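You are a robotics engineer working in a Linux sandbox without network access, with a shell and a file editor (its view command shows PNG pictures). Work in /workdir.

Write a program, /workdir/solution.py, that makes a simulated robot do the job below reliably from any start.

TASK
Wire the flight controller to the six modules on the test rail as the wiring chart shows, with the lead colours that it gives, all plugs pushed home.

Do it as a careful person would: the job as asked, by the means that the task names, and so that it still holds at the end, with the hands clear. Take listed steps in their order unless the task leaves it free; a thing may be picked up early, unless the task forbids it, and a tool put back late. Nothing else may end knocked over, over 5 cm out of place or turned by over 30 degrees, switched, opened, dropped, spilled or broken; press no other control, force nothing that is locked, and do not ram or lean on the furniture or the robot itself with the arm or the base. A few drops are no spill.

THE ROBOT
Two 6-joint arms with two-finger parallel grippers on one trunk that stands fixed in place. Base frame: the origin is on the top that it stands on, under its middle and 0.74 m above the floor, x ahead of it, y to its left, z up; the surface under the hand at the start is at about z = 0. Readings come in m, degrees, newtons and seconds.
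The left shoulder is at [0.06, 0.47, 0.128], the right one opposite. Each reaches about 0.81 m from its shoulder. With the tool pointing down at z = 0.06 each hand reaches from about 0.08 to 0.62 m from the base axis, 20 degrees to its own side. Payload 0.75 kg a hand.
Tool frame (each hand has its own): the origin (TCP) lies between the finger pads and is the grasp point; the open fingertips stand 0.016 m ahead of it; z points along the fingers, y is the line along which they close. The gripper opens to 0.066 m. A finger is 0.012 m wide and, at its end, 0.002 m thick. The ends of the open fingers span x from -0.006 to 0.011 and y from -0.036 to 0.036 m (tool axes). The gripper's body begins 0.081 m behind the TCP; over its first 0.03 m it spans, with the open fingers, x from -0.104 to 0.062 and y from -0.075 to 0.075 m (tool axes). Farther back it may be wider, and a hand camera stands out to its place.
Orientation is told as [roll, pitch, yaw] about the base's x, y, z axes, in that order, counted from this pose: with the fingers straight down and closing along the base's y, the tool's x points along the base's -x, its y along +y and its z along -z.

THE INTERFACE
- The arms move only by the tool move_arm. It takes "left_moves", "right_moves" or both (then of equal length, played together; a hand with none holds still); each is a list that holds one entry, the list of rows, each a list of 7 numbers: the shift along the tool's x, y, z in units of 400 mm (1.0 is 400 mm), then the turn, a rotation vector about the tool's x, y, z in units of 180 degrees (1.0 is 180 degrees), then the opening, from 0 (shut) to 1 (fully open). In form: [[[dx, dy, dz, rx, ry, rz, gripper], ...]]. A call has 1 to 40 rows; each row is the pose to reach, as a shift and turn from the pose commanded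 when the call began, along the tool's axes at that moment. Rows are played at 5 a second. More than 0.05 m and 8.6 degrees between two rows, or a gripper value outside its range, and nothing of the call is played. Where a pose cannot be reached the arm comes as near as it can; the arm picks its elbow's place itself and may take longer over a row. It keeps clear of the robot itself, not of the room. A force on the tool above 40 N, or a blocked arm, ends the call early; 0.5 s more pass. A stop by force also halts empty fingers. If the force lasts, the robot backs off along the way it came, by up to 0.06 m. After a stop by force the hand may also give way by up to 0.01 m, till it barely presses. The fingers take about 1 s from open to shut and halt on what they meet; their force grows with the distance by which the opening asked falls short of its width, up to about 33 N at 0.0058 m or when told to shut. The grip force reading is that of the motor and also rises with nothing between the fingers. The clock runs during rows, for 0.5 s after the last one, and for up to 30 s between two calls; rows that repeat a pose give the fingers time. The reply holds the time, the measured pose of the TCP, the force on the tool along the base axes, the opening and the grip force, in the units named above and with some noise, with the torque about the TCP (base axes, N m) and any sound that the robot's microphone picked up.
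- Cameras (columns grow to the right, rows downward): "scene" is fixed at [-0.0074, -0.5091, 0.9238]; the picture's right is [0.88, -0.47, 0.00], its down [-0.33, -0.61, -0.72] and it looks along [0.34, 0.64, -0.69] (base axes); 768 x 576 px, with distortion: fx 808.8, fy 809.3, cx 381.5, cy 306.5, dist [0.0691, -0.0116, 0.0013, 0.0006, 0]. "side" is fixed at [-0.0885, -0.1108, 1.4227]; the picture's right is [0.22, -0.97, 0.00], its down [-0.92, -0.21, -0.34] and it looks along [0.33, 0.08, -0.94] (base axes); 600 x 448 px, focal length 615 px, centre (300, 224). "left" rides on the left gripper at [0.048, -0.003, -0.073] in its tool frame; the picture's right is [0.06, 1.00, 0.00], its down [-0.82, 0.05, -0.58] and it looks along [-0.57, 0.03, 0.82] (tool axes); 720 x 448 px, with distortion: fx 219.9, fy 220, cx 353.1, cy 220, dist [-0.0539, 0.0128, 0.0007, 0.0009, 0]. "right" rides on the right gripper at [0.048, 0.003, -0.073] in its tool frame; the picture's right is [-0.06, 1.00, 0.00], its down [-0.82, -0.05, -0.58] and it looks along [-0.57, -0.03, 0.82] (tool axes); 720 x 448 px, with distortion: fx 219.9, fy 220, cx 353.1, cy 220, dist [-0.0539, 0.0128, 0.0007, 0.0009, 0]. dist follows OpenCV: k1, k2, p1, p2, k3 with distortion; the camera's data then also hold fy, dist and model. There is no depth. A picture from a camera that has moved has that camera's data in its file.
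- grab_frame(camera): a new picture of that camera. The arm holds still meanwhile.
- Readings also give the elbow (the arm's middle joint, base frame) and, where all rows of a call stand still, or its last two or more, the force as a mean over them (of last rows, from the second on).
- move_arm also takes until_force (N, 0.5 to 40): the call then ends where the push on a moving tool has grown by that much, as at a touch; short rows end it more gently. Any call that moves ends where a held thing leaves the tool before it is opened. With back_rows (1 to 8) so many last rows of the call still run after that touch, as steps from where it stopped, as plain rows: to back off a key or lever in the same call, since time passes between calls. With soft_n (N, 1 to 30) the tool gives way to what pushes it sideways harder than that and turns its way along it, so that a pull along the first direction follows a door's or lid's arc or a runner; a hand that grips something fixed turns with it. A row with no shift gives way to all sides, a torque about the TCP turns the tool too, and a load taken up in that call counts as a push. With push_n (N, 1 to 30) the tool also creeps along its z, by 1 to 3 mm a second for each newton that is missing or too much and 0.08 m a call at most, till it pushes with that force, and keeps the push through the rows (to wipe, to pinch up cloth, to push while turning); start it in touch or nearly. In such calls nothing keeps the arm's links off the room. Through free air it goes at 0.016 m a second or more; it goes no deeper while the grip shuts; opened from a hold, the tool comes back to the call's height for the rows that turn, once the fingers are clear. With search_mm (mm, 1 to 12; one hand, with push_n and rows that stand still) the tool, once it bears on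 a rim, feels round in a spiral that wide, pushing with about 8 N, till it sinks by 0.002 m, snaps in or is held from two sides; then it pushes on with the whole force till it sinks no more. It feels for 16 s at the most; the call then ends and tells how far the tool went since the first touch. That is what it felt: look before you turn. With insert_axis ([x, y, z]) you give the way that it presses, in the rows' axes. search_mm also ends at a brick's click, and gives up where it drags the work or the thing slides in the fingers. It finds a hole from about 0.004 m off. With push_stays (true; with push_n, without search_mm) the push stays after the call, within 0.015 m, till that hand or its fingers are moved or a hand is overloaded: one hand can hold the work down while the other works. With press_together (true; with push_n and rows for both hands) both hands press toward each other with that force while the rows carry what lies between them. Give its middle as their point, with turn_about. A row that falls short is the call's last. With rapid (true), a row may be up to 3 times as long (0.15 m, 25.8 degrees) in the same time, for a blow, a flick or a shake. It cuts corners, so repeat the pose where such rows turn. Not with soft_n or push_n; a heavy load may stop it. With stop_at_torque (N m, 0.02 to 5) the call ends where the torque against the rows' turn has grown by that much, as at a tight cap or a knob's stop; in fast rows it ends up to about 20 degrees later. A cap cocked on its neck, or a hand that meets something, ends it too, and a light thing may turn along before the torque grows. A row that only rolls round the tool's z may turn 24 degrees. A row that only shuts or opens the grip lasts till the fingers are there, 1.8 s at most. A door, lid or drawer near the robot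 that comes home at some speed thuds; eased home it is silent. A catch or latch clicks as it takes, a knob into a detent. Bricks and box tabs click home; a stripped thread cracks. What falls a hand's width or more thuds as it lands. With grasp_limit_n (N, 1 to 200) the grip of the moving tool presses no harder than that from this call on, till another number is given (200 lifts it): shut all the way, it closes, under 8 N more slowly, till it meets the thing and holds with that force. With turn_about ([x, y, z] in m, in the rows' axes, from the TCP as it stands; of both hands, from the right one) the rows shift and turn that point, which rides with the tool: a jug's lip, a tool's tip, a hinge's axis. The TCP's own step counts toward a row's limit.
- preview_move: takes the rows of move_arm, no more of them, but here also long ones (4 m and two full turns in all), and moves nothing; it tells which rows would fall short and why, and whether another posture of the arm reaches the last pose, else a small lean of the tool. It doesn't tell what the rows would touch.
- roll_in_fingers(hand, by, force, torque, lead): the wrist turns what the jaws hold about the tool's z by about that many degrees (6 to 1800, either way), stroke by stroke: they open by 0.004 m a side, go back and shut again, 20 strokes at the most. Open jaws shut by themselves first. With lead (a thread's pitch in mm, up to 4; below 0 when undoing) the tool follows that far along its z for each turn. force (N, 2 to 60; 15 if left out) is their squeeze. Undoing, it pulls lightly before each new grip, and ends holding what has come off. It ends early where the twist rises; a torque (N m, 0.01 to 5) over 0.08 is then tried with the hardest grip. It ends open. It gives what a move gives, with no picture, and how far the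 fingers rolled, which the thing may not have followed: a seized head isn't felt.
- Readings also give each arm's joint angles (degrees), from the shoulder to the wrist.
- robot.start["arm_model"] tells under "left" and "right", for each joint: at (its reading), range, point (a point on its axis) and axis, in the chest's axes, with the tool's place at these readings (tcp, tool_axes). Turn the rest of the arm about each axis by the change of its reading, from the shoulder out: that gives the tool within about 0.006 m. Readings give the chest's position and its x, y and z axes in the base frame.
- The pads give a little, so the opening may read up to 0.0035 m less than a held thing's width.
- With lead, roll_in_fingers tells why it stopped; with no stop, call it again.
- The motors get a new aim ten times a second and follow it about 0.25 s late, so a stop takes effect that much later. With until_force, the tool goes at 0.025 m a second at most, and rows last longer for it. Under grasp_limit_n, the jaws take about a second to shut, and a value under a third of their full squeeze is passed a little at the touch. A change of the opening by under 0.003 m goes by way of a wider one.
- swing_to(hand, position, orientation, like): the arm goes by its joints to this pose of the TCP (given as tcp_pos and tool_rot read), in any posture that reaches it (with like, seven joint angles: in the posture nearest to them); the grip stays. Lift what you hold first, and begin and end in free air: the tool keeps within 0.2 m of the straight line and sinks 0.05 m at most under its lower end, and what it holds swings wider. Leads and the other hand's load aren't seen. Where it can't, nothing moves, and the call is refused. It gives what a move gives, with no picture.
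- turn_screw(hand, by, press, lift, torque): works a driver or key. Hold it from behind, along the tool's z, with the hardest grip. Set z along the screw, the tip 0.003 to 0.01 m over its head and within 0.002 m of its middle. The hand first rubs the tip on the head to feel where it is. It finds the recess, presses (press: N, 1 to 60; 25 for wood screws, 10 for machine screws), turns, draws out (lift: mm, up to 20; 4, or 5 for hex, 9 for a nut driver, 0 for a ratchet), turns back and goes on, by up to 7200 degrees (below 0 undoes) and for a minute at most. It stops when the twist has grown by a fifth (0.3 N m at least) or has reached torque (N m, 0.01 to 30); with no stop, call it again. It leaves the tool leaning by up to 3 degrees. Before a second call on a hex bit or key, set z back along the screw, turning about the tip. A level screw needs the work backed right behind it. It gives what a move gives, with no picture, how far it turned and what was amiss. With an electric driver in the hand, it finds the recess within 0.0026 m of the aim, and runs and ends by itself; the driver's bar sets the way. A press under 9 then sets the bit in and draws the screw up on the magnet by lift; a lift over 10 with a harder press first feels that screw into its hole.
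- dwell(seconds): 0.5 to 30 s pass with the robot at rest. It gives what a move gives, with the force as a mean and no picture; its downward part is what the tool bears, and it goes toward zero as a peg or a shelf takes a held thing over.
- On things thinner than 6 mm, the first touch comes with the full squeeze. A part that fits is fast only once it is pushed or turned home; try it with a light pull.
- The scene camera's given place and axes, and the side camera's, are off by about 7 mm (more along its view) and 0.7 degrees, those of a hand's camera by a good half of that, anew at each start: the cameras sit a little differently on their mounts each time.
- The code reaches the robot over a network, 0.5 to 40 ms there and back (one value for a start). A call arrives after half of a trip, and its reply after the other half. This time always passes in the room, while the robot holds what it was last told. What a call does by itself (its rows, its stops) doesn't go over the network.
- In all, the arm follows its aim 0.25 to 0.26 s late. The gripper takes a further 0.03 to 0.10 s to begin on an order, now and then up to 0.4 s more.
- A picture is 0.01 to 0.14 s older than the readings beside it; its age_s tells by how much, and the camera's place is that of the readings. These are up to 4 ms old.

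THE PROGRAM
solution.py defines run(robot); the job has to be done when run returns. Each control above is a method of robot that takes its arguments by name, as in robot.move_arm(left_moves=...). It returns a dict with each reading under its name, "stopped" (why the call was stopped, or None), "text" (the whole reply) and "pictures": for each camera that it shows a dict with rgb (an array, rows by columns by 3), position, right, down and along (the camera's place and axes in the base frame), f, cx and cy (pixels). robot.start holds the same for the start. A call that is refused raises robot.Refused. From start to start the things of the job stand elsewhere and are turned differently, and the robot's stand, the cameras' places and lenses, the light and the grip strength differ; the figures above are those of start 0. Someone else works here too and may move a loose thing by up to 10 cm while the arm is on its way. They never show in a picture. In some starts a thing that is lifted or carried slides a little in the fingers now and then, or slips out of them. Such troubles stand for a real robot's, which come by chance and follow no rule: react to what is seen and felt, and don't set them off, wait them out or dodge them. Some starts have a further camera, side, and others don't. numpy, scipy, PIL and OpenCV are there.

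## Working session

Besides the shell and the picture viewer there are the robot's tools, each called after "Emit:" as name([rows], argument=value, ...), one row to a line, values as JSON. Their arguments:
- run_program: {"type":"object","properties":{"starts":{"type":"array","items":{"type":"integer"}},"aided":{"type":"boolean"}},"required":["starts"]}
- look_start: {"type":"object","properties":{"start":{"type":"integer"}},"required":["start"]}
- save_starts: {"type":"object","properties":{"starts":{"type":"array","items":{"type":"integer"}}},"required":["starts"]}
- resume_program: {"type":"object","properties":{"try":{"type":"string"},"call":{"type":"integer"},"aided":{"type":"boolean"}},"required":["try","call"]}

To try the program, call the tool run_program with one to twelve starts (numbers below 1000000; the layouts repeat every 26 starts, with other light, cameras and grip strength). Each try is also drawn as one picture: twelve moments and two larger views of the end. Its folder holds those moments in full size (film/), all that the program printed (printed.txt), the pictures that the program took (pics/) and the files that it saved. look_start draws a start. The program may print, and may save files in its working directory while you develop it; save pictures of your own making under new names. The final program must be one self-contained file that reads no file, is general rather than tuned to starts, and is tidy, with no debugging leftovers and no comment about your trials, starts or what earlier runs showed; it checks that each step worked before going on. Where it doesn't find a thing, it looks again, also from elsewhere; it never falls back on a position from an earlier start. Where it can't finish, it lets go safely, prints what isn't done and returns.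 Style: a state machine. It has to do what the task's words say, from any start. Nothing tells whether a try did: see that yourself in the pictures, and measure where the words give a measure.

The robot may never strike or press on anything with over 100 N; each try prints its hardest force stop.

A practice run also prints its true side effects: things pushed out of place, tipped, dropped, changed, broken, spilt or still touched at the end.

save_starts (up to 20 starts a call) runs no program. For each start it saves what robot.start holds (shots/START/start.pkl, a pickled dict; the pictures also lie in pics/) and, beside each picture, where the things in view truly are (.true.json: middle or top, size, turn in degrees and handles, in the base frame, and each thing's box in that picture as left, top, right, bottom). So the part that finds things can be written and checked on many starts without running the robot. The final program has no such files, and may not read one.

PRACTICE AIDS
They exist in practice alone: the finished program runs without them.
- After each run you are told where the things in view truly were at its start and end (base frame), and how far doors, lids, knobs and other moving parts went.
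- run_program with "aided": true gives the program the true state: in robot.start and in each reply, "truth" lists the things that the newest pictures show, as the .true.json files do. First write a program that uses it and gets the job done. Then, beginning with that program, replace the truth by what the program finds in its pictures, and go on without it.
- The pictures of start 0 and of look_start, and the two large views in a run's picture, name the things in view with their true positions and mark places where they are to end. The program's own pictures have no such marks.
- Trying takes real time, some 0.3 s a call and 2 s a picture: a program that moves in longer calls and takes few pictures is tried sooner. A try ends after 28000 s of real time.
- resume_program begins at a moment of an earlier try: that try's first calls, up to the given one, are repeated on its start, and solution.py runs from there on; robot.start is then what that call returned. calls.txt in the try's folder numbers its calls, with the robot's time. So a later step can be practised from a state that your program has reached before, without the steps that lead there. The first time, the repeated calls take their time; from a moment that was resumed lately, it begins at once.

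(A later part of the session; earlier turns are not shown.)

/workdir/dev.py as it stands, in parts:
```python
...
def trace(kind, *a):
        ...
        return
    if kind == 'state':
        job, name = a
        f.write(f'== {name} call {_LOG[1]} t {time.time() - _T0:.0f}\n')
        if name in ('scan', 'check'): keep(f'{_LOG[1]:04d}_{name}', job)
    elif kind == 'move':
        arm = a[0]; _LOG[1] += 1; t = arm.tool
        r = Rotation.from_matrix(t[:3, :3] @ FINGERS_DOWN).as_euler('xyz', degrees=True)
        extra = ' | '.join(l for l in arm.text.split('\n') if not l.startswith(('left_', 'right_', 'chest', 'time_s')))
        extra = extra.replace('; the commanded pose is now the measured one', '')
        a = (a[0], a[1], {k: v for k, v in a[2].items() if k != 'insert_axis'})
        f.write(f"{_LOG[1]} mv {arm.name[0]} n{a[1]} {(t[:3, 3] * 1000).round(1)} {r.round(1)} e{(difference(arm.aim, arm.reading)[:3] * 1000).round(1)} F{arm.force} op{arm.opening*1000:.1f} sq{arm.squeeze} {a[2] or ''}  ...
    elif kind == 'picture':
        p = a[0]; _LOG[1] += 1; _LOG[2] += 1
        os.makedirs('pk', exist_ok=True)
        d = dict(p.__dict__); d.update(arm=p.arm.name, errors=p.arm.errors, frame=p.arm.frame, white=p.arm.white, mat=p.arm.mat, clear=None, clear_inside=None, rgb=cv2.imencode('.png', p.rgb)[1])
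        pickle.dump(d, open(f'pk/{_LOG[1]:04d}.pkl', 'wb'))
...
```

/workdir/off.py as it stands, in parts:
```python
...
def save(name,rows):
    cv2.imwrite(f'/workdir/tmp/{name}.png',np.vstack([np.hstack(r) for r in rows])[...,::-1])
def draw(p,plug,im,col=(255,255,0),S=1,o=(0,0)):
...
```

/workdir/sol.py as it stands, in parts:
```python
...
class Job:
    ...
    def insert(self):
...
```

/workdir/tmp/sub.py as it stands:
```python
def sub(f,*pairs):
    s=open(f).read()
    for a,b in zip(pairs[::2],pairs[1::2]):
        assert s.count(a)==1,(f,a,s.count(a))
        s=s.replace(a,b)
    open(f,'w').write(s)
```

```bash
cd /workdir; sed -i 's/ *\(left\|right\) joints allow a turn[^]]*\]//' runs/026_*/log.txt; python3 - <<'E'
import sys; sys.path.insert(0,'/workdir/tmp')
from sub import sub
sub('dev.py',"l.startswith(('left_', 'right_', 'chest', 'time_s'))","l.startswith(('left_', 'right_', 'chest', 'time_s', 'left joints allow', 'right joints allow'))")
E
awk '/== scan call 232/{f=1} /== carry/{if(f)g=1} g{print} /== withdraw/{if(g) exit}' runs/026_start120/log.txt | cut -c1-200; awk '/== scan call 1102/{f=1} /== carry/{if(f)g=1} g{print} /== withdraw/{if(g) exit}' runs/026_start120/log.txt | cut -c1-200 | head -24
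```

```text
== carry call 257 t 1093
258 mv r n5 [ -61.7 -248.9   34.4] [ -0.4 -20.2   0. ] e[8.9 1.  2.2] F[1.4 0.9 2.2] op12.8 sq25.9
259 mv r n2 [ -54.1 -249.2   29.8] [ -0.9 -20.    0.3] e[9.6 3.2 6.8] F[-4.5 -5.8  0.3] op12.8 sq26.5
260 pic right
# held [-2.5 -0.1 16.1] [-180.   -19.8  180. ] 0.95
== align call 260 t 1106
261 mv r n2 [ -47.4 -249.3   28.1] [ -0.7 -18.9  -0. ] e[9.4 3.2 8.6] F[-4.5 -6.1  0.7] op12.8 sq25.9
262 mv r n2 [ -42.2 -248.3   30.3] [ -0.9 -19.1   0.2] e[9.5 1.8 7.6] F[-4.9 -6.5  0.5] op12.8 sq26.0
263 mv r n2 [ -37.7 -248.8   31.8] [ -0.8 -19.2  -0. ] e[10.1  3.   7.9] F[-5.9 -6.7  0.1] op12.8 sq26.1
264 mv r n1 [ -32.6 -248.9   31.3] [ -0.6 -19.3  -0. ] e[8.7 4.  8.6] F[-3.4 -5.   0.8] op12.8 sq25.7
265 mv r n1 [ -29.3 -246.7   32.7] [ -0.2 -19.5   0.2] e[8.9 3.2 8. ] F[-4.6 -7.1  0.7] op12.8 sq26.0
# tip [-4.6 -1.8 -2.8]
266 mv r n3 [ -55.8 -248.    24.9] [ -1.2 -19.2   0.5] e[ 7.3  3.6 21.1] F[ 5.8  7.9 -1.6] op12.8 sq26.0
267 mv r n3 [ -46.3 -248.1   31.5] [ -0.5 -19.7   0.4] e[ 9.6  2.8 11. ] F[-5.1 -5.7 -0.9] op12.8 sq26.0
268 mv r n1 [ -41.2 -249.    31.7] [ -0.4 -19.4  -0. ] e[8.6 2.6 9.3] F[-4.7 -6.3  0.5] op12.8 sq25.7
269 mv r n1 [ -38.1 -249.2   29.6] [ -0.9 -19.2   0.2] e[8.9 2.4 9.8] F[-5.2 -7.2  0.3] op12.8 sq26.4
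270 mv r n1 [ -34.3 -250.    29.8] [ -0.9 -19.2   0.3] e[ 9.   3.1 10.2] F[-5.9 -7.6  0.1] op12.8 sq26.4
271 mv r n1 [ -31.8 -250.1   29.1] [ -0.9 -19.2   0.3] e[ 9.5  3.2 10.4] F[-4.6 -7.  -0.4] op12.8 sq25.8
# tip [-7.1 -5.4 -6.5]
272 mv r n3 [ -56.5 -248.6   26.1] [ -1.4 -19.    0.6] e[ 7.7  3.3 22. ] F[ 5.8  9.1 -0.7] op12.8 sq25.7
273 mv r n4 [ -44.3 -250.2   31.6] [ -0.1 -19.8  -1. ] e[10.2  5.5 10.1] F[-3.8 -5.4  0.2] op12.8 sq25.7
274 mv r n1 [ -43.9 -248.    30.3] [ -0.5 -19.2   0.2] e[10.   2.2  8.1] F[-4.6 -6.7  0.3] op12.8 sq25.6
275 mv r n2 [ -37.4 -251.3   27.3] [ -1.2 -18.9   0.4] e[8.3 4.  9.6] F[-5.  -7.2  0.7] op12.8 sq26.2
276 mv r n1 [ -35.4 -248.7   28.6] [ -1.1 -18.9   0.5] e[ 9.4  2.4 10.1] F[-5.1 -6.7 -0.7] op12.8 sq26.1
277 mv r n2 [ -31.3 -248.9   30.4] [ -0.9 -19.2   0. ] e[10.   3.1 10.4] F[-5.  -5.5 -0.1] op12.8 sq25.8
# tip [-6.6 -4.3 -5.2]
278 mv r n3 [ -56.  -247.9   30.8] [ -0.8 -19.3   0.4] e[ 7.9  3.9 21.4] F[ 4.9  7.1 -1.5] op12.8 sq26.2
279 mv r n4 [ -45.5 -248.1   32.9] [ -0.9 -19.8   0.5] e[10.4  1.1  8.7] F[-3.5 -6.3  0. ] op12.8 sq26.0
280 mv r n1 [ -41.7 -249.4   32.5] [ -0.5 -19.4  -0.1] e[9.6 3.8 8.2] F[-3.4 -4.7  0. ] op12.8 sq26.4
281 mv r n1 [ -37.7 -250.2   30.5] [ -0.6 -19.3   0.1] e[9.1 3.9 7.8] F[-4.5 -5.6  0.7] op12.8 sq26.0
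282 mv r n1 [ -34.8 -248.7   27.9] [ -1.2 -19.1   0.4] e[9.  2.4 8.4] F[-6.1 -6.1  1.2] op12.8 sq25.9
283 mv r n2 [ -30.2 -247.7   30.7] [ -0.6 -19.2   0.3] e[9.1 2.2 8.7] F[-5.9 -6.3  0.2] op12.8 sq25.9
# tip [-5.6 -2.9 -4.8]
284 mv r n3 [ -54.8 -246.9   31.3] [ -0.5 -19.3   0.2] e[ 7.2  3.1 20.5] F[ 5.5  8.2 -2.5] op12.8 sq25.3
== withdraw call 284 t 1170
== carry call 1126 t 3305
1127 mv l n5 [-59.1 -70.7  33.9] [ -0.1 -23.5   0.1] e[ 4.8 -2.8  7.4] F[ 0.7 -0.9  1.5] op13.1 sq26.7
1128 mv l n2 [-51.4 -70.5  29.3] [  0.6 -22.9  -0.5] e[ 6.6 -4.8 12.2] F[-4.1  4.8  0.4] op13.1 sq26.6
1129 pic left
# held [-0.4 -0.2 13.2] [-179.9  -22.8  179.5] 0.95
== align call 1129 t 3315
1130 mv l n2 [-43.5 -69.6  31.7] [  0.5 -22.9  -0.4] e[ 6.3 -4.7 10.7] F[-5.4  5.2  0.6] op13.1 sq26.0
1131 mv l n1 [-38.2 -68.1  30. ] [  0.5 -22.2  -0.5] e[ 5.8 -5.7 11. ] F[-3.8  4.7 -0.1] op13.1 sq26.3
1132 mv l n1 [-34.2 -69.3  29.5] [  0.5 -22.2  -0.5] e[ 5.4 -5.  11.5] F[-3.8  4.2  0.3] op13.1 sq25.9
1133 mv l n1 [-31.1 -71.2  31.6] [  0.4 -22.2  -0.5] e[ 5.9 -3.6 10.7] F[-4.2  4.4  0.7] op13.1 sq26.6
1134 mv l n1 [-27.5 -69.6  31.9] [  0.5 -22.6  -0.3] e[ 6.8 -5.2 11.5] F[-3.9  4.2  1.5] op13.1 sq25.9
# tip [-5.1  2.9 -1.3]
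1135 mv l n3 [-50.8 -68.   24. ] [  0.7 -21.8  -0.6] e[ 2.3 -6.9 21.7] F[ 3.7 -6.3 -1.2] op13.1 sq25.7
1136 mv l n4 [-41.4 -70.2  33.3] [ -0.4 -22.9   0.6] e[ 6.4 -7.2 25.8] F[ 0.  -1.7 -4.4] op13.1 sq26.1
1137 mv l n3 [-37.7 -71.   34.4] [  0.4 -23.1  -0.8] e[ 6.2 -4.2 10.8] F[-3.8  2.9  1. ] op13.1 sq25.6
1138 mv l n1 [-34.1 -71.   30.9] [  0.3 -22.4  -0.9] e[ 5.5 -4.  11.6] F[-4.1  5.9  0.9] op13.1 sq26.6
1139 mv l n1 [-30.1 -70.5  31.6] [  0.2 -22.4  -0.4] e[ 5.3 -4.2 11.4] F[-3.7  4.6  0.9] op13.1 sq26.2
1140 mv l n1 [-27.  -70.7  31.4] [  0.2 -22.4  -0.4] e[ 5.8 -4.1 12. ] F[-4.4  5.1 -0.2] op13.1 sq26.2
# tip [-4.6  1.6 -1.8]
1141 mv l n3 [-52.6 -70.4  28.6] [  0.3 -22.3  -0.2] e[ 3.  -6.  20.8] F[ 4.6 -5.9 -2.1] op13.1 sq25.9
1142 mv l n3 [-43.1 -71.3  33. ] [  0.3 -22.8  -0.7] e[ 6.8 -3.3 11.1] F[-3.2  4.5  0.5] op13.1 sq26.2
1143 mv l n1 [-38.2 -69.4  33.2] [  0.4 -22.8  -0.8] e[ 6.6 -4.8  9.7] F[-3.6  3.9  0.1] op13.1 sq26.4
1144 mv l n1 [-34.5 -68.8  29.5] [  0.4 -22.1  -0.3] e[ 6.2 -4.8 10.6] F[-4.5  5.6  0.3] op13.1 sq26.4
1145 mv l n1 [-32.6 -69.8  30.1] [  0.6 -22.3  -0.5] e[ 7.7 -4.4 10.7] F[-4.1  5.6  0.9] op13.1 sq26.1
```

```bash
cd /workdir; cat > tmp/t_l.py <<'E'
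import numpy as np, glob, sys
np.set_printoptions(suppress=True, linewidth=200, precision=2)
print('limits', np.array([[-0.2, -0.9, -0.45, -0.15, -0.3, -0.2], [0.2, 0.2, 0.45, 0.35, 0.2, 0.2]]), [0.4, 1.2, 0.8, 0.8, 0.6, 0.5])
for d in sorted(glob.glob('runs/026_*'))+sorted(glob.glob('runs/023_*')):
    rows=[l.split() for l in open(d+'/leads.txt')]
    for arm in 'lr':
        a=np.array([[float(x) for x in r[1:]] for r in rows if r[0]==arm])
        if len(a)<30: continue
        q,lead,went=a[:,:6],a[:,6:12],a[:,12:]
        out=[]
        for j in range(6):
            for s in (-1,1):
                m=(s*went[:,j]>0.08)&(s*went[:,j]<3)
                out.append('%5.2f/%5.2f'%tuple(np.percentile(lead[m,j],[10,90])) if m.sum()>3 else '     -     ')
        print(d[-3:],arm,' '.join(out[2:10]))
E
python3 tmp/t_l.py
```

```text
limits [[-0.2  -0.9  -0.45 -0.15 -0.3  -0.2 ]
 [ 0.2   0.2   0.45  0.35  0.2   0.2 ]] [0.4, 1.2, 0.8, 0.8, 0.6, 0.5]
116 l      -      -0.57/-0.20      -      -0.12/ 0.27 -0.38/ 0.01 -0.11/ 0.17 -0.32/-0.17 -0.24/ 0.48
117 l -2.25/-1.45 -0.50/-0.02 -1.16/-0.50 -0.43/ 0.15 -0.42/ 0.23 -0.33/ 0.42 -0.43/ 0.27 -0.19/ 0.41
117 r -2.54/-1.95 -0.89/-0.44 -1.01/ 0.16 -0.12/ 1.40 -0.87/ 0.08 -0.59/ 0.25 -0.80/ 0.02 -0.48/ 0.36
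118 l -2.24/-0.70 -0.47/-0.03 -1.11/-0.56 -0.38/ 0.19 -0.51/ 0.07 -0.26/ 0.32 -0.46/ 0.26 -0.11/ 0.36
118 r -2.22/-0.99 -0.51/-0.16 -0.86/-0.31 -0.53/ 0.17 -0.43/ 0.05 -0.11/ 0.13 -0.34/ 0.24 -0.21/ 0.20
119 l -2.15/-0.50 -0.42/ 0.00 -1.73/-0.64 -0.37/ 0.23 -0.44/ 0.15 -0.20/ 0.33 -0.53/ 0.36 -0.18/ 0.66
119 r -2.46/-1.45 -0.47/-0.04 -1.20/-0.58 -0.71/-0.14 -0.29/ 0.10 -0.06/ 0.17 -0.35/ 0.27 -0.26/ 0.20
120 l -2.20/-1.66 -0.45/ 0.01 -2.08/-0.69 -1.41/ 0.27 -0.37/ 0.23 -0.20/ 0.49 -0.33/ 0.76 -0.09/ 1.09
120 r -2.01/-1.43 -0.04/ 0.47 -2.46/-1.44 -1.56/-0.37 -0.43/ 0.12 -0.16/ 0.29 -0.46/ 0.34  0.03/ 0.80
121 l -2.53/-0.39 -0.51/ 0.04 -1.16/-0.52 -0.47/ 0.12 -0.46/ 0.19 -0.34/ 0.25 -0.42/ 0.26 -0.17/ 0.51
121 r -2.24/-1.17 -0.67/-0.31 -1.08/-0.49 -0.77/ 0.25 -0.63/ 0.07 -0.35/ 0.15 -0.37/ 0.14 -0.27/ 0.64
122 l -2.30/-1.42 -0.47/ 0.01 -1.15/-0.41 -0.32/ 0.25 -0.38/ 0.16 -0.26/ 0.40 -0.55/ 0.21 -0.21/ 0.43
122 r -2.30/-1.75 -0.80/-0.34 -0.88/-0.53 -0.45/ 0.84 -0.30/ 0.13 -0.13/ 0.35 -0.76/ 0.08 -0.07/ 0.21
123 l -2.32/-1.23 -0.43/ 0.12 -1.19/-0.57 -0.21/ 0.20 -0.50/ 0.09 -0.28/ 0.37 -0.50/ 0.22 -0.23/ 0.40
123 r -2.38/-1.35 -0.70/-0.30 -0.75/-0.20 -0.46/ 0.37 -0.30/ 0.04 -0.32/ 0.19 -0.58/ 0.27 -0.46/ 0.15
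124 l -2.63/-0.41 -0.63/-0.00 -1.30/-0.33 -0.56/ 0.25 -0.45/ 0.10 -0.31/ 0.33 -0.60/ 0.25 -0.31/ 0.62
124 r -2.51/-1.37 -0.64/-0.34 -0.56/ 0.02 -0.34/ 1.05 -0.43/-0.06 -0.30/ 0.08 -0.88/-0.15 -0.74/-0.09
125 l -2.15/-0.35 -0.42/ 0.04 -1.12/-0.56 -0.22/ 0.23 -0.38/ 0.16 -0.19/ 0.27 -0.46/ 0.14 -0.21/ 0.36
125 r -2.51/-1.41 -0.64/-0.20 -1.08/-0.20 -0.36/ 0.37 -0.32/ 0.17 -0.35/ 0.32 -0.80/-0.01  0.05/ 0.36
126 l -2.19/-0.85 -0.50/-0.02 -1.13/-0.57 -0.21/ 0.22 -0.49/ 0.19 -0.29/ 0.26 -0.56/ 0.20 -0.15/ 0.43
126 r -2.41/-1.41 -0.42/-0.02 -1.68/-0.84 -0.92/-0.22 -0.32/-0.09 -0.05/ 0.19 -0.05/ 0.45 -0.18/ 0.44
127 l -2.28/-0.64 -0.47/ 0.01 -1.26/-0.54 -0.51/ 0.20 -0.52/ 0.09 -0.21/ 0.34 -0.53/ 0.18 -0.24/ 0.50
127 r -2.37/-1.28 -0.52/-0.24 -1.20/-0.48 -0.93/ 0.36 -0.42/-0.09 -0.11/ 0.29 -0.72/ 0.04 -0.37/ 0.51
104 l -2.44/-0.31 -0.61/-0.01 -1.12/-0.45 -0.34/ 0.22 -0.47/ 0.15 -0.31/ 0.26 -0.50/ 0.32 -0.23/ 0.36
104 r -3.27/ 0.03 -1.06/ 0.36 -1.53/-0.14 -0.29/ 0.76 -0.36/ 0.29 -0.27/ 0.34 -0.81/ 0.15 -0.53/ 0.34
105 l -2.42/-0.50 -0.56/ 0.01 -1.22/-0.50 -0.40/ 0.17 -0.38/ 0.14 -0.26/ 0.32 -0.52/ 0.34 -0.17/ 0.46
105 r -2.73/-0.32 -1.05/ 0.26 -1.68/ 0.30 -1.34/ 0.58 -0.44/ 0.27 -0.32/ 0.31 -0.44/ 0.41 -0.42/ 0.47
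106 l -2.27/-0.93 -0.49/-0.01 -1.17/-0.58 -0.32/ 0.10 -0.42/ 0.07 -0.26/ 0.31 -0.46/ 0.27 -0.20/ 0.49
106 r -2.21/-1.97 -0.38/-0.11 -1.20/-0.85 -0.57/ 0.08 -0.35/-0.06 -0.18/ 0.24 -0.41/ 0.13  0.00/ 0.33
107 l -2.23/-0.22 -0.44/ 0.10 -1.28/-0.67 -0.23/ 0.23 -0.46/ 0.14 -0.23/ 0.31 -0.45/ 0.30 -0.17/ 0.46
107 r -2.38/-1.58 -0.69/-0.28 -0.70/-0.07 -0.30/ 0.28 -0.50/-0.06 -0.20/ 0.24 -0.30/ 0.31 -0.28/ 0.13
108 l -2.54/-1.46 -0.48/-0.05 -1.12/-0.51 -0.24/ 0.24 -0.53/ 0.09 -0.31/ 0.25 -0.43/ 0.21 -0.23/ 0.43
108 r -2.34/-1.42 -0.50/-0.11 -1.07/-0.41 -0.47/ 0.26 -0.13/ 0.29 -0.07/ 0.33 -0.38/-0.05 -0.34/ 0.40
109 l -2.62/-1.36 -0.49/ 0.10 -1.24/-0.49 -0.46/ 0.24 -0.46/ 0.16 -0.28/ 0.30 -0.53/ 0.10 -0.30/ 0.51
109 r -2.43/-1.90 -0.66/-0.23 -1.79/-1.03 -1.44/ 0.07 -0.30/ 0.07 -0.13/ 0.35 -0.03/ 0.65  0.51/ 1.02
110 l -2.48/-0.18 -0.47/ 1.77 -1.12/-0.03 -0.21/ 0.82 -1.26/ 0.15 -1.01/ 0.20 -2.43/ 0.21 -1.70/ 0.24
110 r -2.36/-2.00 -0.77/-0.22 -1.30/-0.65 -0.57/ 0.37 -0.38/-0.02 -0.07/ 0.18 -0.49/ 0.18 -0.04/ 0.72
111 l -2.33/-0.36 -0.55/-0.01 -1.19/-0.62 -0.38/ 0.24 -0.45/ 0.07 -0.25/ 0.33 -0.46/ 0.20 -0.17/ 0.39
111 r -2.30/-1.87 -0.48/-0.17 -1.53/-0.97 -0.49/-0.19 -0.46/-0.01 -0.14/ 0.33 -0.21/ 0.15 -0.19/ 0.66
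112 r      -      -0.45/-0.32      -           -      -0.35/ 0.22 -0.07/ 0.16      -           -     
113 l -2.29/-0.53 -0.48/-0.01 -1.12/-0.59 -0.25/ 0.17 -0.42/ 0.10 -0.18/ 0.40 -0.43/ 0.21 -0.18/ 0.34
113 r -2.33/-1.90 -0.60/-0.26 -0.80/-0.24 -0.24/ 0.11 -0.28/ 0.00 -0.18/ 0.09 -0.49/ 0.05 -0.21/ 0.07
114 l -2.17/-0.24 -0.47/ 0.11 -1.24/-0.45 -0.35/ 0.33 -0.51/ 0.03 -0.28/ 0.32 -0.46/ 0.28 -0.20/ 0.46
114 r -1.87/-0.85 -0.12/ 0.13 -1.42/-1.02 -0.99/-0.47 -0.29/-0.01 -0.28/ 0.19  0.03/ 0.22 -0.12/ 0.43
115 l -2.38/-0.63 -0.51/ 0.00 -1.18/-0.58 -0.27/ 0.17 -0.47/ 0.13 -0.22/ 0.35 -0.53/ 0.20 -0.20/ 0.39
115 r      -      -0.44/-0.12 -1.01/-0.64 -0.31/ 0.02 -0.35/ 0.10 -0.03/ 0.27 -0.28/ 0.09 -0.10/ 0.35
```

```bash
cd /workdir; awk '/== scan call 209/{f=1} /== carry/{if(f)g=1} g{print} /== lay_down/{if(g) exit}' runs/026_start117/log.txt | cut -c1-330
```

```text
== carry call 233 t 1181
234 mv l n9 [ -61.4 -191.3   35.3] [ -0.1 -29.5   0.1] e[ 2.7 -1.   7.7] F[-3.2  4.4  1.4] op12.8 sq32.7
235 mv l n3 [ -51.9 -190.8   36.5] [ -0.3 -29.8   0.2] e[ 3.2 -3.4  9.7] F[-2.8  5.5  0.2] op12.8 sq33.3
236 pic left
# held [-0.2  0.4 16. ] [ 179.9  -30.1 -179.8] 0.92
== align call 236 t 1198
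237 mv l n2 [ -43.9 -190.7   35.8] [ -0.6 -30.1   0.4] e[ 2.7 -3.7  9.4] F[-5.   7.   0.7] op12.8 sq32.7
238 mv l n1 [ -40.7 -190.6   34.7] [ -0.5 -30.2   0.4] e[ 4.5 -3.2 10.1] F[-4.   7.6  0.8] op12.8 sq33.1
239 mv l n2 [ -34.4 -189.9   35.4] [  0.3 -30.2  -0.1] e[ 3.9 -3.  10.1] F[-3.8  6.3  0.4] op12.8 sq33.2
240 mv l n1 [ -30.8 -189.5   34.5] [  0.4 -30.3  -0.2] e[ 3.1 -3.1 10.7] F[-4.2  7.2  0.2] op12.8 sq33.3
241 mv l n1 [ -29.  -188.7   34.7] [  0.2 -30.3   0. ] e[ 4.8 -4.  11.2] F[-4.8  7.   0.4] op12.8 sq32.9
# tip [-3.8  1.8  0.1]
242 mv l n3 [ -53.8 -189.9   28. ] [  0.7 -29.4  -0.3] e[ 1.8 -3.9 23.9] F[ 4.9 -8.9 -2.2] op12.8 sq32.7
243 mv l n4 [ -44.3 -190.6   36.8] [ -1.4 -30.    1.7] e[ 4.8 -5.4 27.7] F[ 1.6 -0.4 -4.3] op12.8 sq33.2
244 mv l n4 [ -38.4 -190.5   39.7] [ -0.7 -30.3   0.5] e[ 3.2 -3.2  8.7] F[-5.   6.9  1. ] op12.8 sq32.4
245 mv l n1 [ -36.4 -191.2   36. ] [  0.1 -30.2   0. ] e[ 4.6 -2.1  9.1] F[-4.3  7.4  0.6] op12.8 sq32.7
246 mv l n1 [ -30.8 -188.6   34.9] [  0.2 -30.2   0.1] e[ 3.6 -3.5  9.6] F[-4.5  8.3  0.8] op12.8 sq32.9
247 mv l n1 [ -28.4 -190.6   35.6] [  0.1 -30.2   0. ] e[ 4.2 -2.7  9.1] F[-4.7  7.6 -0.1] op12.8 sq32.9
# tip [-3.2 -0.2  0.9]
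== insert call 247 t 1251
248 mv l n1 [ -24.8 -192.    34.2] [ -0.1 -30.1  -0.1] e[ 4.8 -0.8 10.1] F[-1.9 -0.4  2. ] op12.8 sq33.6
# touch [ 0.4 -1.7 -0.4]
249 mv l n2 [ -24.6 -193.1   29.9] [ -0.1 -27.6  -7.2] e[ 4.4  0.3 13.9] F[ 1.1 -4.  -0.5] op12.8 sq32.5 {'push_n': 15, 'search_mm': 3} | the left tool went since the first touch: [-0.0003, -0.001, -0.0034] | stops so far: 1 | stopped in row 2 (left hand): the arm was blocked
250 mv l n0 [ -25.3 -192.3   24.7] [  0.3 -27.3  -7.4] e[ 0.7 -0.8  5.2] F[ 0.1 -0.9  1.7] op12.8 sq32.9 {'swing': 1} stops so far: 1
# in 10 left 30 [ -1.   -5.  -11.2] False
251 pic left
== withdraw call 251 t 1284
252 mv l n4 [ -51.5 -191.5   18.7] [  0.6 -26.5  -7.2] e[ 2.3 -4.3 24.6] F[ 5.8 -8.8 -1.9] op12.8 sq33.6 | stops so far: 1
253 pic left
# held [ 0.3  0.4 15.4] [ 179.9  -29.1 -179.9] 0.94
== align call 253 t 1294
254 mv l n2 [ -43.9 -189.7   35.8] [ -0.3 -29.    0.4] e[ 2.  -4.4  9.4] F[-5.2  7.   0. ] op12.8 sq32.9 | stops so far: 1
255 mv l n2 [ -38.4 -188.8   33.8] [ -0.4 -29.1   1.2] e[ 4.5 -3.5 10.8] F[-4.2  7.1  0.3] op12.8 sq33.0 | stops so far: 1
256 mv l n1 [ -34.1 -191.3   35.4] [  0.3 -29.4  -0.2] e[ 4.9 -1.5 10.3] F[-5.2  7.2 -0.6] op12.8 sq33.1 | stops so far: 1
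257 mv l n1 [ -29.1 -188.9   35.7] [  0.4 -29.4  -0.2] e[ 4.  -2.4 10.1] F[-3.3  6.1  0.6] op12.8 sq32.9 | stops so far: 1
258 mv l n1 [ -27.  -189.3   35.4] [  0.1 -29.2   0. ] e[ 4.2 -3.2  9.8] F[-4.7  6.8  1.2] op12.8 sq33.4 | stops so far: 1
# tip [-2.8  1.2  0.9]
== insert call 258 t 1317
259 mv l n1 [ -24.9 -191.4   34.9] [ -0.1 -29.2  -0.1] e[ 5.9 -1.2  9.9] F[-6.6  7.7  0.1] op12.8 sq33.5 | stops so far: 1
# touch [-0.7 -1.1  0.3]
260 mv l n2 [ -21.4 -192.3   32.1] [  0.3 -26.9  -3.3] e[ 2.2 -0.3 12.4] F[-10.3  -5.1   4.4] op12.9 sq32.9 {'push_n': 15, 'search_mm': 3} | the left tool went since the first touch: [0.0024, -0.0005, -0.0021] | stops so far: 1
261 mv l n0 [ -22.4 -192.    27.2] [  0.7 -26.6  -3.6] e[ 0.9 -0.3  4.9] F[-0.4  0.6  0.9] op12.9 sq33.3 {'swing': 1} stops so far: 1
# in 10 left 30 [ 1.2 -2.8 -8.4] False
262 pic left
== withdraw call 262 t 1368
263 mv l n4 [ -51.  -191.3   22.3] [  1.  -26.3  -3.5] e[ 2.8 -4.6 24.5] F[ 4.7 -8.8 -1.6] op12.8 sq32.9 | stops so far: 1
264 pic left
# held [ 0.5  0.5 12.3] [180.  -13.1 179.5] 0.97
== align call 264 t 1381
265 mv l n4 [ -36.4 -189.1   34.4] [  0.2 -13.6  -0.3] e[ 2.9 -3.3  9.8] F[-6.6  8.3 -0.6] op12.8 sq33.0 | stops so far: 1
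266 mv l n1 [ -33.8 -190.6   33.4] [  0.2 -13.2  -0.9] e[ 4.  -2.3 10.1] F[-6.5  9.7 -1.5] op12.8 sq32.6 | stops so far: 1
267 mv l n1 [ -29.8 -191.    33.5] [  0.2 -12.8  -0.5] e[ 4.3 -1.4 10. ] F[-4.9  5.7  0. ] op12.8 sq33.0 | stops so far: 1
268 mv l n1 [ -26.  -188.7   33.1] [  0.2 -12.9  -0.4] e[ 4.2 -3.3 10.4] F[-6.4  8.4 -0.1] op12.8 sq33.6 | stops so far: 1
269 mv l n1 [ -22.4 -190.2   34.3] [ -0.  -13.2  -0.3] e[ 4.  -2.3  9.3] F[-6.8  8.6 -1.1] op12.8 sq33.3 | stops so far: 1
# tip [-3.1  0.3  1.3]
270 mv l n3 [ -47.2 -190.1   28.7] [  0.5 -12.7  -0.8] e[ 2.1 -3.4 24.6] F[  7.3 -10.8  -1.6] op12.8 sq33.0 | stops so far: 1
271 mv l n3 [ -37.6 -189.8   35.5] [ -0.4 -13.3   0.4] e[ 4.1 -2.2  8.6] F[-6.6  8.8 -0.7] op12.8 sq33.2 | stops so far: 1
272 mv l n2 [ -32.4 -189.8   33.2] [  0.3 -13.1  -0.7] e[ 3.7 -2.1  9.5] F[-6.3  8.8  0.6] op12.8 sq32.7 | stops so far: 1
273 mv l n1 [ -30.  -190.8   33.5] [  0.3 -13.2  -0.8] e[ 3.6 -1.8  9.2] F[-7.6  8.8 -0.4] op12.8 sq33.0 | stops so far: 1
274 mv l n1 [ -26.  -189.6   33. ] [ -0.1 -13.1  -0.6] e[ 3.9 -2.2  9.6] F[-6.4  8.9 -0.9] op12.8 sq33.1 | stops so far: 1
275 mv l n1 [ -21.4 -189.7   32.8] [ -0.  -13.   -0.5] e[ 3.  -2.7 10.1] F[-7.   9.2 -1.8] op12.8 sq32.9 | stops so far: 1
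# tip [-2.2  0.8 -0.3]
== insert call 275 t 1425
276 mv l n1 [ -20.  -191.3   33.2] [ -0.1 -13.1  -0.3] e[ 4.7 -1.4 10.1] F[-6.3 10.   0.7] op12.9 sq33.7 | stops so far: 1
# touch [-0.7 -0.7  0.1]
277 mv l n2 [ -18.7 -197.9   20.4] [  0.7 -11.2  -3.1] e[ 3.3  5.2 22.9] F[  2.5 -13.3   0.2] op12.9 sq32.5 {'push_n': 15, 'search_mm': 3} | the left tool went since the first touch: [-0.0004, -0.0051, -0.0128] | stops so far: 1
278 mv l n0 [ -18.9 -195.9   17.1] [  1.2 -10.8  -3.2] e[ 0.2 -2.   3.4] F[-5.8  8.2  4.3] op12.9 sq33.3 {'swing': 1} stops so far: 1
# in 10 left 30 [ -0.1  -5.9 -16.7] False
279 pic left
== withdraw call 279 t 1455
280 mv l n4 [ -39.  -191.6   17.2] [  1.4 -11.   -2.2] e[-4.9 -7.2 18.7] F[  9.  -10.3   2.1] op12.9 sq33.3 | stops so far: 1
281 pic left
# held [ 1.5  0.4 12. ] [179.8 -11.9 179.7] 0.96
== drop_off call 281 t 1465
# SETBACK orange its plug didn't go in
== lay_down call 281 t 1465
```

```bash
cd /workdir; ./py sv.py 26 126 545,575,599,672,702,728,752,793; awk '/== scan call 545/{f=1} f{print} /== scan call 821/{exit}' runs/026_start126/log.txt | grep "^# plugs green\|^# step\|^# felt" | cut -c1-260
```

```text
# plugs green [-63.6  71.5   5. ] [ -0.6   2.6 -65. ] 0.93;
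# step green: lift green l yaw -62 to 0 [[-83, 113], [-101, 100], [-37, 100]]
# felt 4 0.8
# felt 8 2.4
# plugs green [-41.8 102.6   5.1] [ -0.1   1.9 -24.1] 0.86;
# step green: lift green l yaw 29 to 0 [[-116, 111], [-174, 88], [-75, 88]]
# plugs green [-61.9  77.6   4.8] [  0.8  -1.5 -11.3] 0.94; [-45.6 109.5   4.9] [ 0.3  2.1 -9.4] 0.93;
# step green: lift green l yaw -124 to 0 [[-220, 129], [-292, 113], [-100, 113]]
# plugs green [-127.6  145.4    5.1] [-0.9  1.5 -5.9] 0.94; [-115.9   91.8    5. ] [-0.2 -1.3 -7.7] 0.94;
# step green: take green 8 l 20  [[-128, 145], [-10, 135]]
# plugs green [-68.5  60.7   4.3] [  3.   -0.6 -34.6] 0.80;
# step green: lift green l yaw -30 to 0 [[-107, 85], [-101, 100], [-37, 100]]
# felt 4 0.8
# felt 8 2.1
# plugs green [-17.6  98.5   4.8] [-0.   0.4  2.4] 0.86;
# step green: lift green l yaw 34 to 0 [[-81, 82], [-171, 75], [-87, 75]]
# plugs green [-66.1  50.7   4.4] [  2.9  -1.1 -25.9] 0.79;
# step green: lift green l yaw -17 to 0 [[-110, 69], [-101, 100], [-37, 100]]
# plugs green
# step green: lift green l yaw 7 to 0 [[-122, 49], [-226, 75], [-87, 75]]
# felt 4 0.9
# felt 8 0.0
# felt 12 0.0
# felt 16 0.8
# felt 20 2.5
# plugs green [-100.2   56.3    5.3] [ -0.    0.3 -20.9] 0.85;
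# step green: take green 3 l 20  [[-100, 56], [-10, -14]]
```

View /workdir/tmp/a.png

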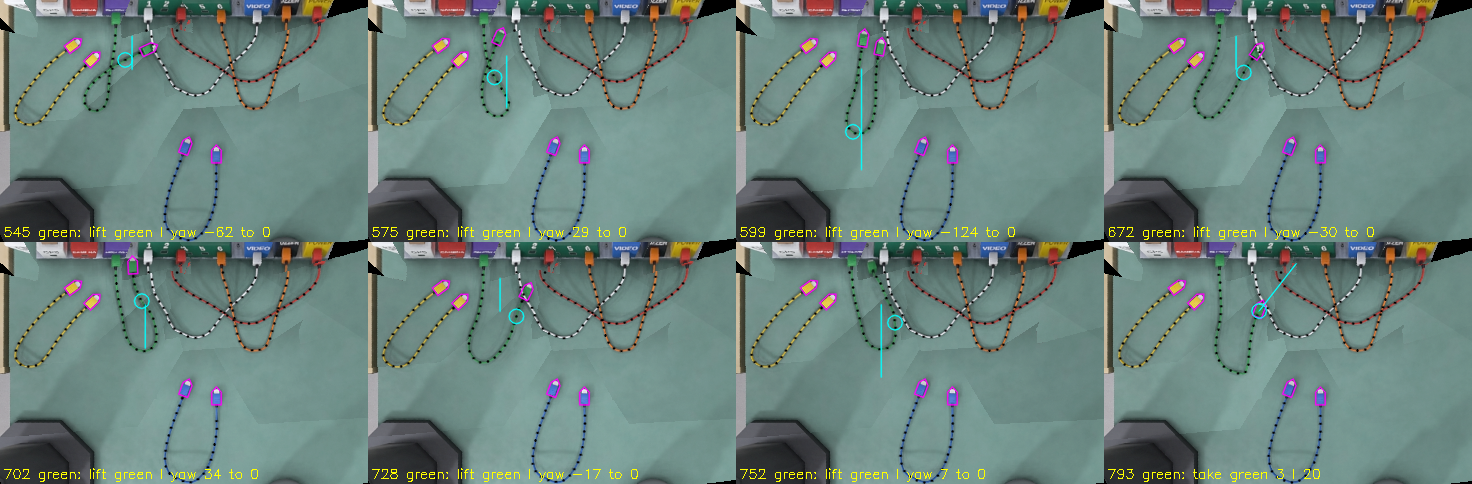

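```bash
cd /workdir; cat > tmp/t_t.py <<'E'
import numpy as np, glob, re
np.set_printoptions(suppress=True, linewidth=200, precision=2)
R=[]
for d in sorted(glob.glob('runs/026_*'))+sorted(glob.glob('runs/023_*')):
    for l in open(d+'/log.txt'):
        if l.startswith('# touch'): t=[float(x) for x in re.findall(r'-?\d+\.\d*',l)]
        if l.startswith('# in '):
            w=l.split(); e=[float(x) for x in re.findall(r'-?\d+\.\d*',l)]
            R.append((int(d[-3:]),int(w[2]),w[3]=='left',int(w[4]),*t,*e,w[-1]=='True'))
R=np.array(R,float); ok=R[:,-1]>0
print(len(R),ok.mean()); print(R[~ok])
for s in range(12):
    for a in (1,0):
        m=(R[:,1]==s)&(R[:,2]==a)
        if m.any(): print(s,a,m.sum(),ok[m].mean().round(2),'touch',R[m&ok,4:7].mean(0),R[m&ok,4:7].std(0),'end',R[m&ok,7:10].mean(0),R[m&ok,7:10].std(0))
E
python3 tmp/t_t.py
```

```text
294 0.9149659863945578
[[117.   10.    1.   30.    0.4  -1.7  -0.4  -1.   -5.  -11.2   0. ]
 [117.   10.    1.   30.   -0.7  -1.1   0.3   1.2  -2.8  -8.4   0. ]
 [117.   10.    1.   30.   -0.7  -0.7   0.1  -0.1  -5.9 -16.7   0. ]
 [117.    5.    1.   20.    0.7  -1.4  -0.3   3.1  -2.   -5.2   0. ]
 [119.    2.    1.   20.    0.9   2.2   0.2   0.9   2.2   0.2   0. ]
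 [119.   10.    1.   30.    0.1  -0.3  -0.9   3.1  -3.1  -4.5   0. ]
 [120.   10.    0.   30.    0.8   0.5   1.7   7.1   1.    4.6   0. ]
 [123.    3.    1.   20.    0.4   2.6  -0.7   0.4   2.6  -0.7   0. ]
 [124.   11.    0.   20.    0.6  -1.3   3.2   0.6  -1.3   3.2   0. ]
 [125.   11.    0.   10.   -0.7   0.8  -0.2   0.3   1.2  -4.5   0. ]
 [127.    9.    1.   20.   -0.9  -1.3   0.4   2.4  -1.2  -7.8   0. ]
 [127.    5.    1.   20.   -1.9   2.3  -1.3  -1.9   2.3  -1.3   0. ]
 [127.   11.    0.   20.    0.5   0.6   1.    1.    2.9  -6.6   0. ]
 [104.   10.    1.   30.   -0.3  -0.9  -0.1  17.7  -7.5   3.4   0. ]
 [105.    2.    1.    0.   -0.2   1.   -0.5   3.4   0.    1.7   0. ]
 [105.    2.    1.    0.   -0.1  -0.8  -0.6   5.2  -0.4  -0.6   0. ]
 [105.    2.    1.    0.    0.1   0.2  -0.5   5.3  -0.4  -0.4   0. ]
 [105.    2.    1.    0.    0.6  -0.2  -0.4   5.   -0.7  -0.5   0. ]
 [105.    2.    1.    0.    0.3  -0.5  -0.5   5.   -0.5  -0.5   0. ]
 [106.    9.    1.   20.   -0.7  -1.3   0.3   1.4  -2.1  -5.5   0. ]
 [106.    9.    1.   20.   -0.5  -0.6   0.6   5.   -0.1  -0.8   0. ]
 [106.    9.    1.   20.   -0.6  -1.5   0.1  -0.1  -1.1  -3.1   0. ]
 [108.   10.    1.   30.    0.4   2.2  -1.2   0.4   2.2  -1.2   0. ]
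 [110.   11.    0.   20.    0.2   0.1  -0.6   1.8   2.6  -7.2   0. ]
 [115.   10.    1.   30.    0.4   0.2  -0.    2.   -8.5 -10.1   0. ]]
0 1 22 1.0 touch [-0.42 -0.47  0.32] [0.34 0.42 0.34] end [ 6.5  -0.42  0.12] [0.48 0.26 0.78]
1 1 22 1.0 touch [-0.29 -0.46  0.41] [0.38 0.57 0.33] end [ 6.93 -0.48  0.02] [0.6  0.2  0.51]
2 1 31 0.81 touch [ 0.14 -0.05 -0.03] [0.59 0.67 0.41] end [ 8.05 -0.51 -0.57] [0.76 0.24 0.48]
3 1 23 0.96 touch [-0.13 -0.35 -0.02] [0.5  0.51 0.33] end [ 7.77 -0.42 -0.41] [0.87 0.24 0.54]
4 1 22 1.0 touch [-0.16 -0.15  0.01] [0.48 0.81 0.3 ] end [ 7.66 -0.5  -0.78] [0.53 0.3  0.76]
5 1 24 0.92 touch [-0.35 -0.29  0.19] [0.52 0.57 0.33] end [ 7.3  -0.57 -0.55] [0.59 0.26 0.61]
6 1 22 1.0 touch [ 0.35  0.02 -0.08] [0.42 0.53 0.33] end [ 8.2  -0.15 -1.09] [0.72 0.29 0.68]
7 1 22 1.0 touch [ 0.28 -0.06  0.14] [0.46 0.5  0.4 ] end [ 7.32 -0.26 -0.59] [0.62 0.22 0.74]
8 1 23 1.0 touch [ 0.17 -0.01 -0.04] [0.52 0.61 0.42] end [ 7.77 -0.23 -0.73] [0.52 0.24 0.68]
9 1 26 0.85 touch [-1.11 -0.8   0.21] [0.37 0.5  0.46] end [ 6.68 -0.7  -1.23] [0.61 0.29 1.  ]
10 1 27 0.74 touch [-0.35  0.3  -0.15] [0.65 0.77 0.39] end [ 8.21 -0.82 -2.04] [1.11 0.27 1.36]
10 0 3 0.67 touch [0.2 0.5 0.2] [0.1 1.1 0.6] end [ 7.7   0.95 -2.15] [0.5  0.35 1.35]
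11 0 27 0.85 touch [-0.17 -0.14 -0.15] [0.7  0.68 0.45] end [ 7.93  0.62 -1.27] [0.82 0.27 0.88]
```

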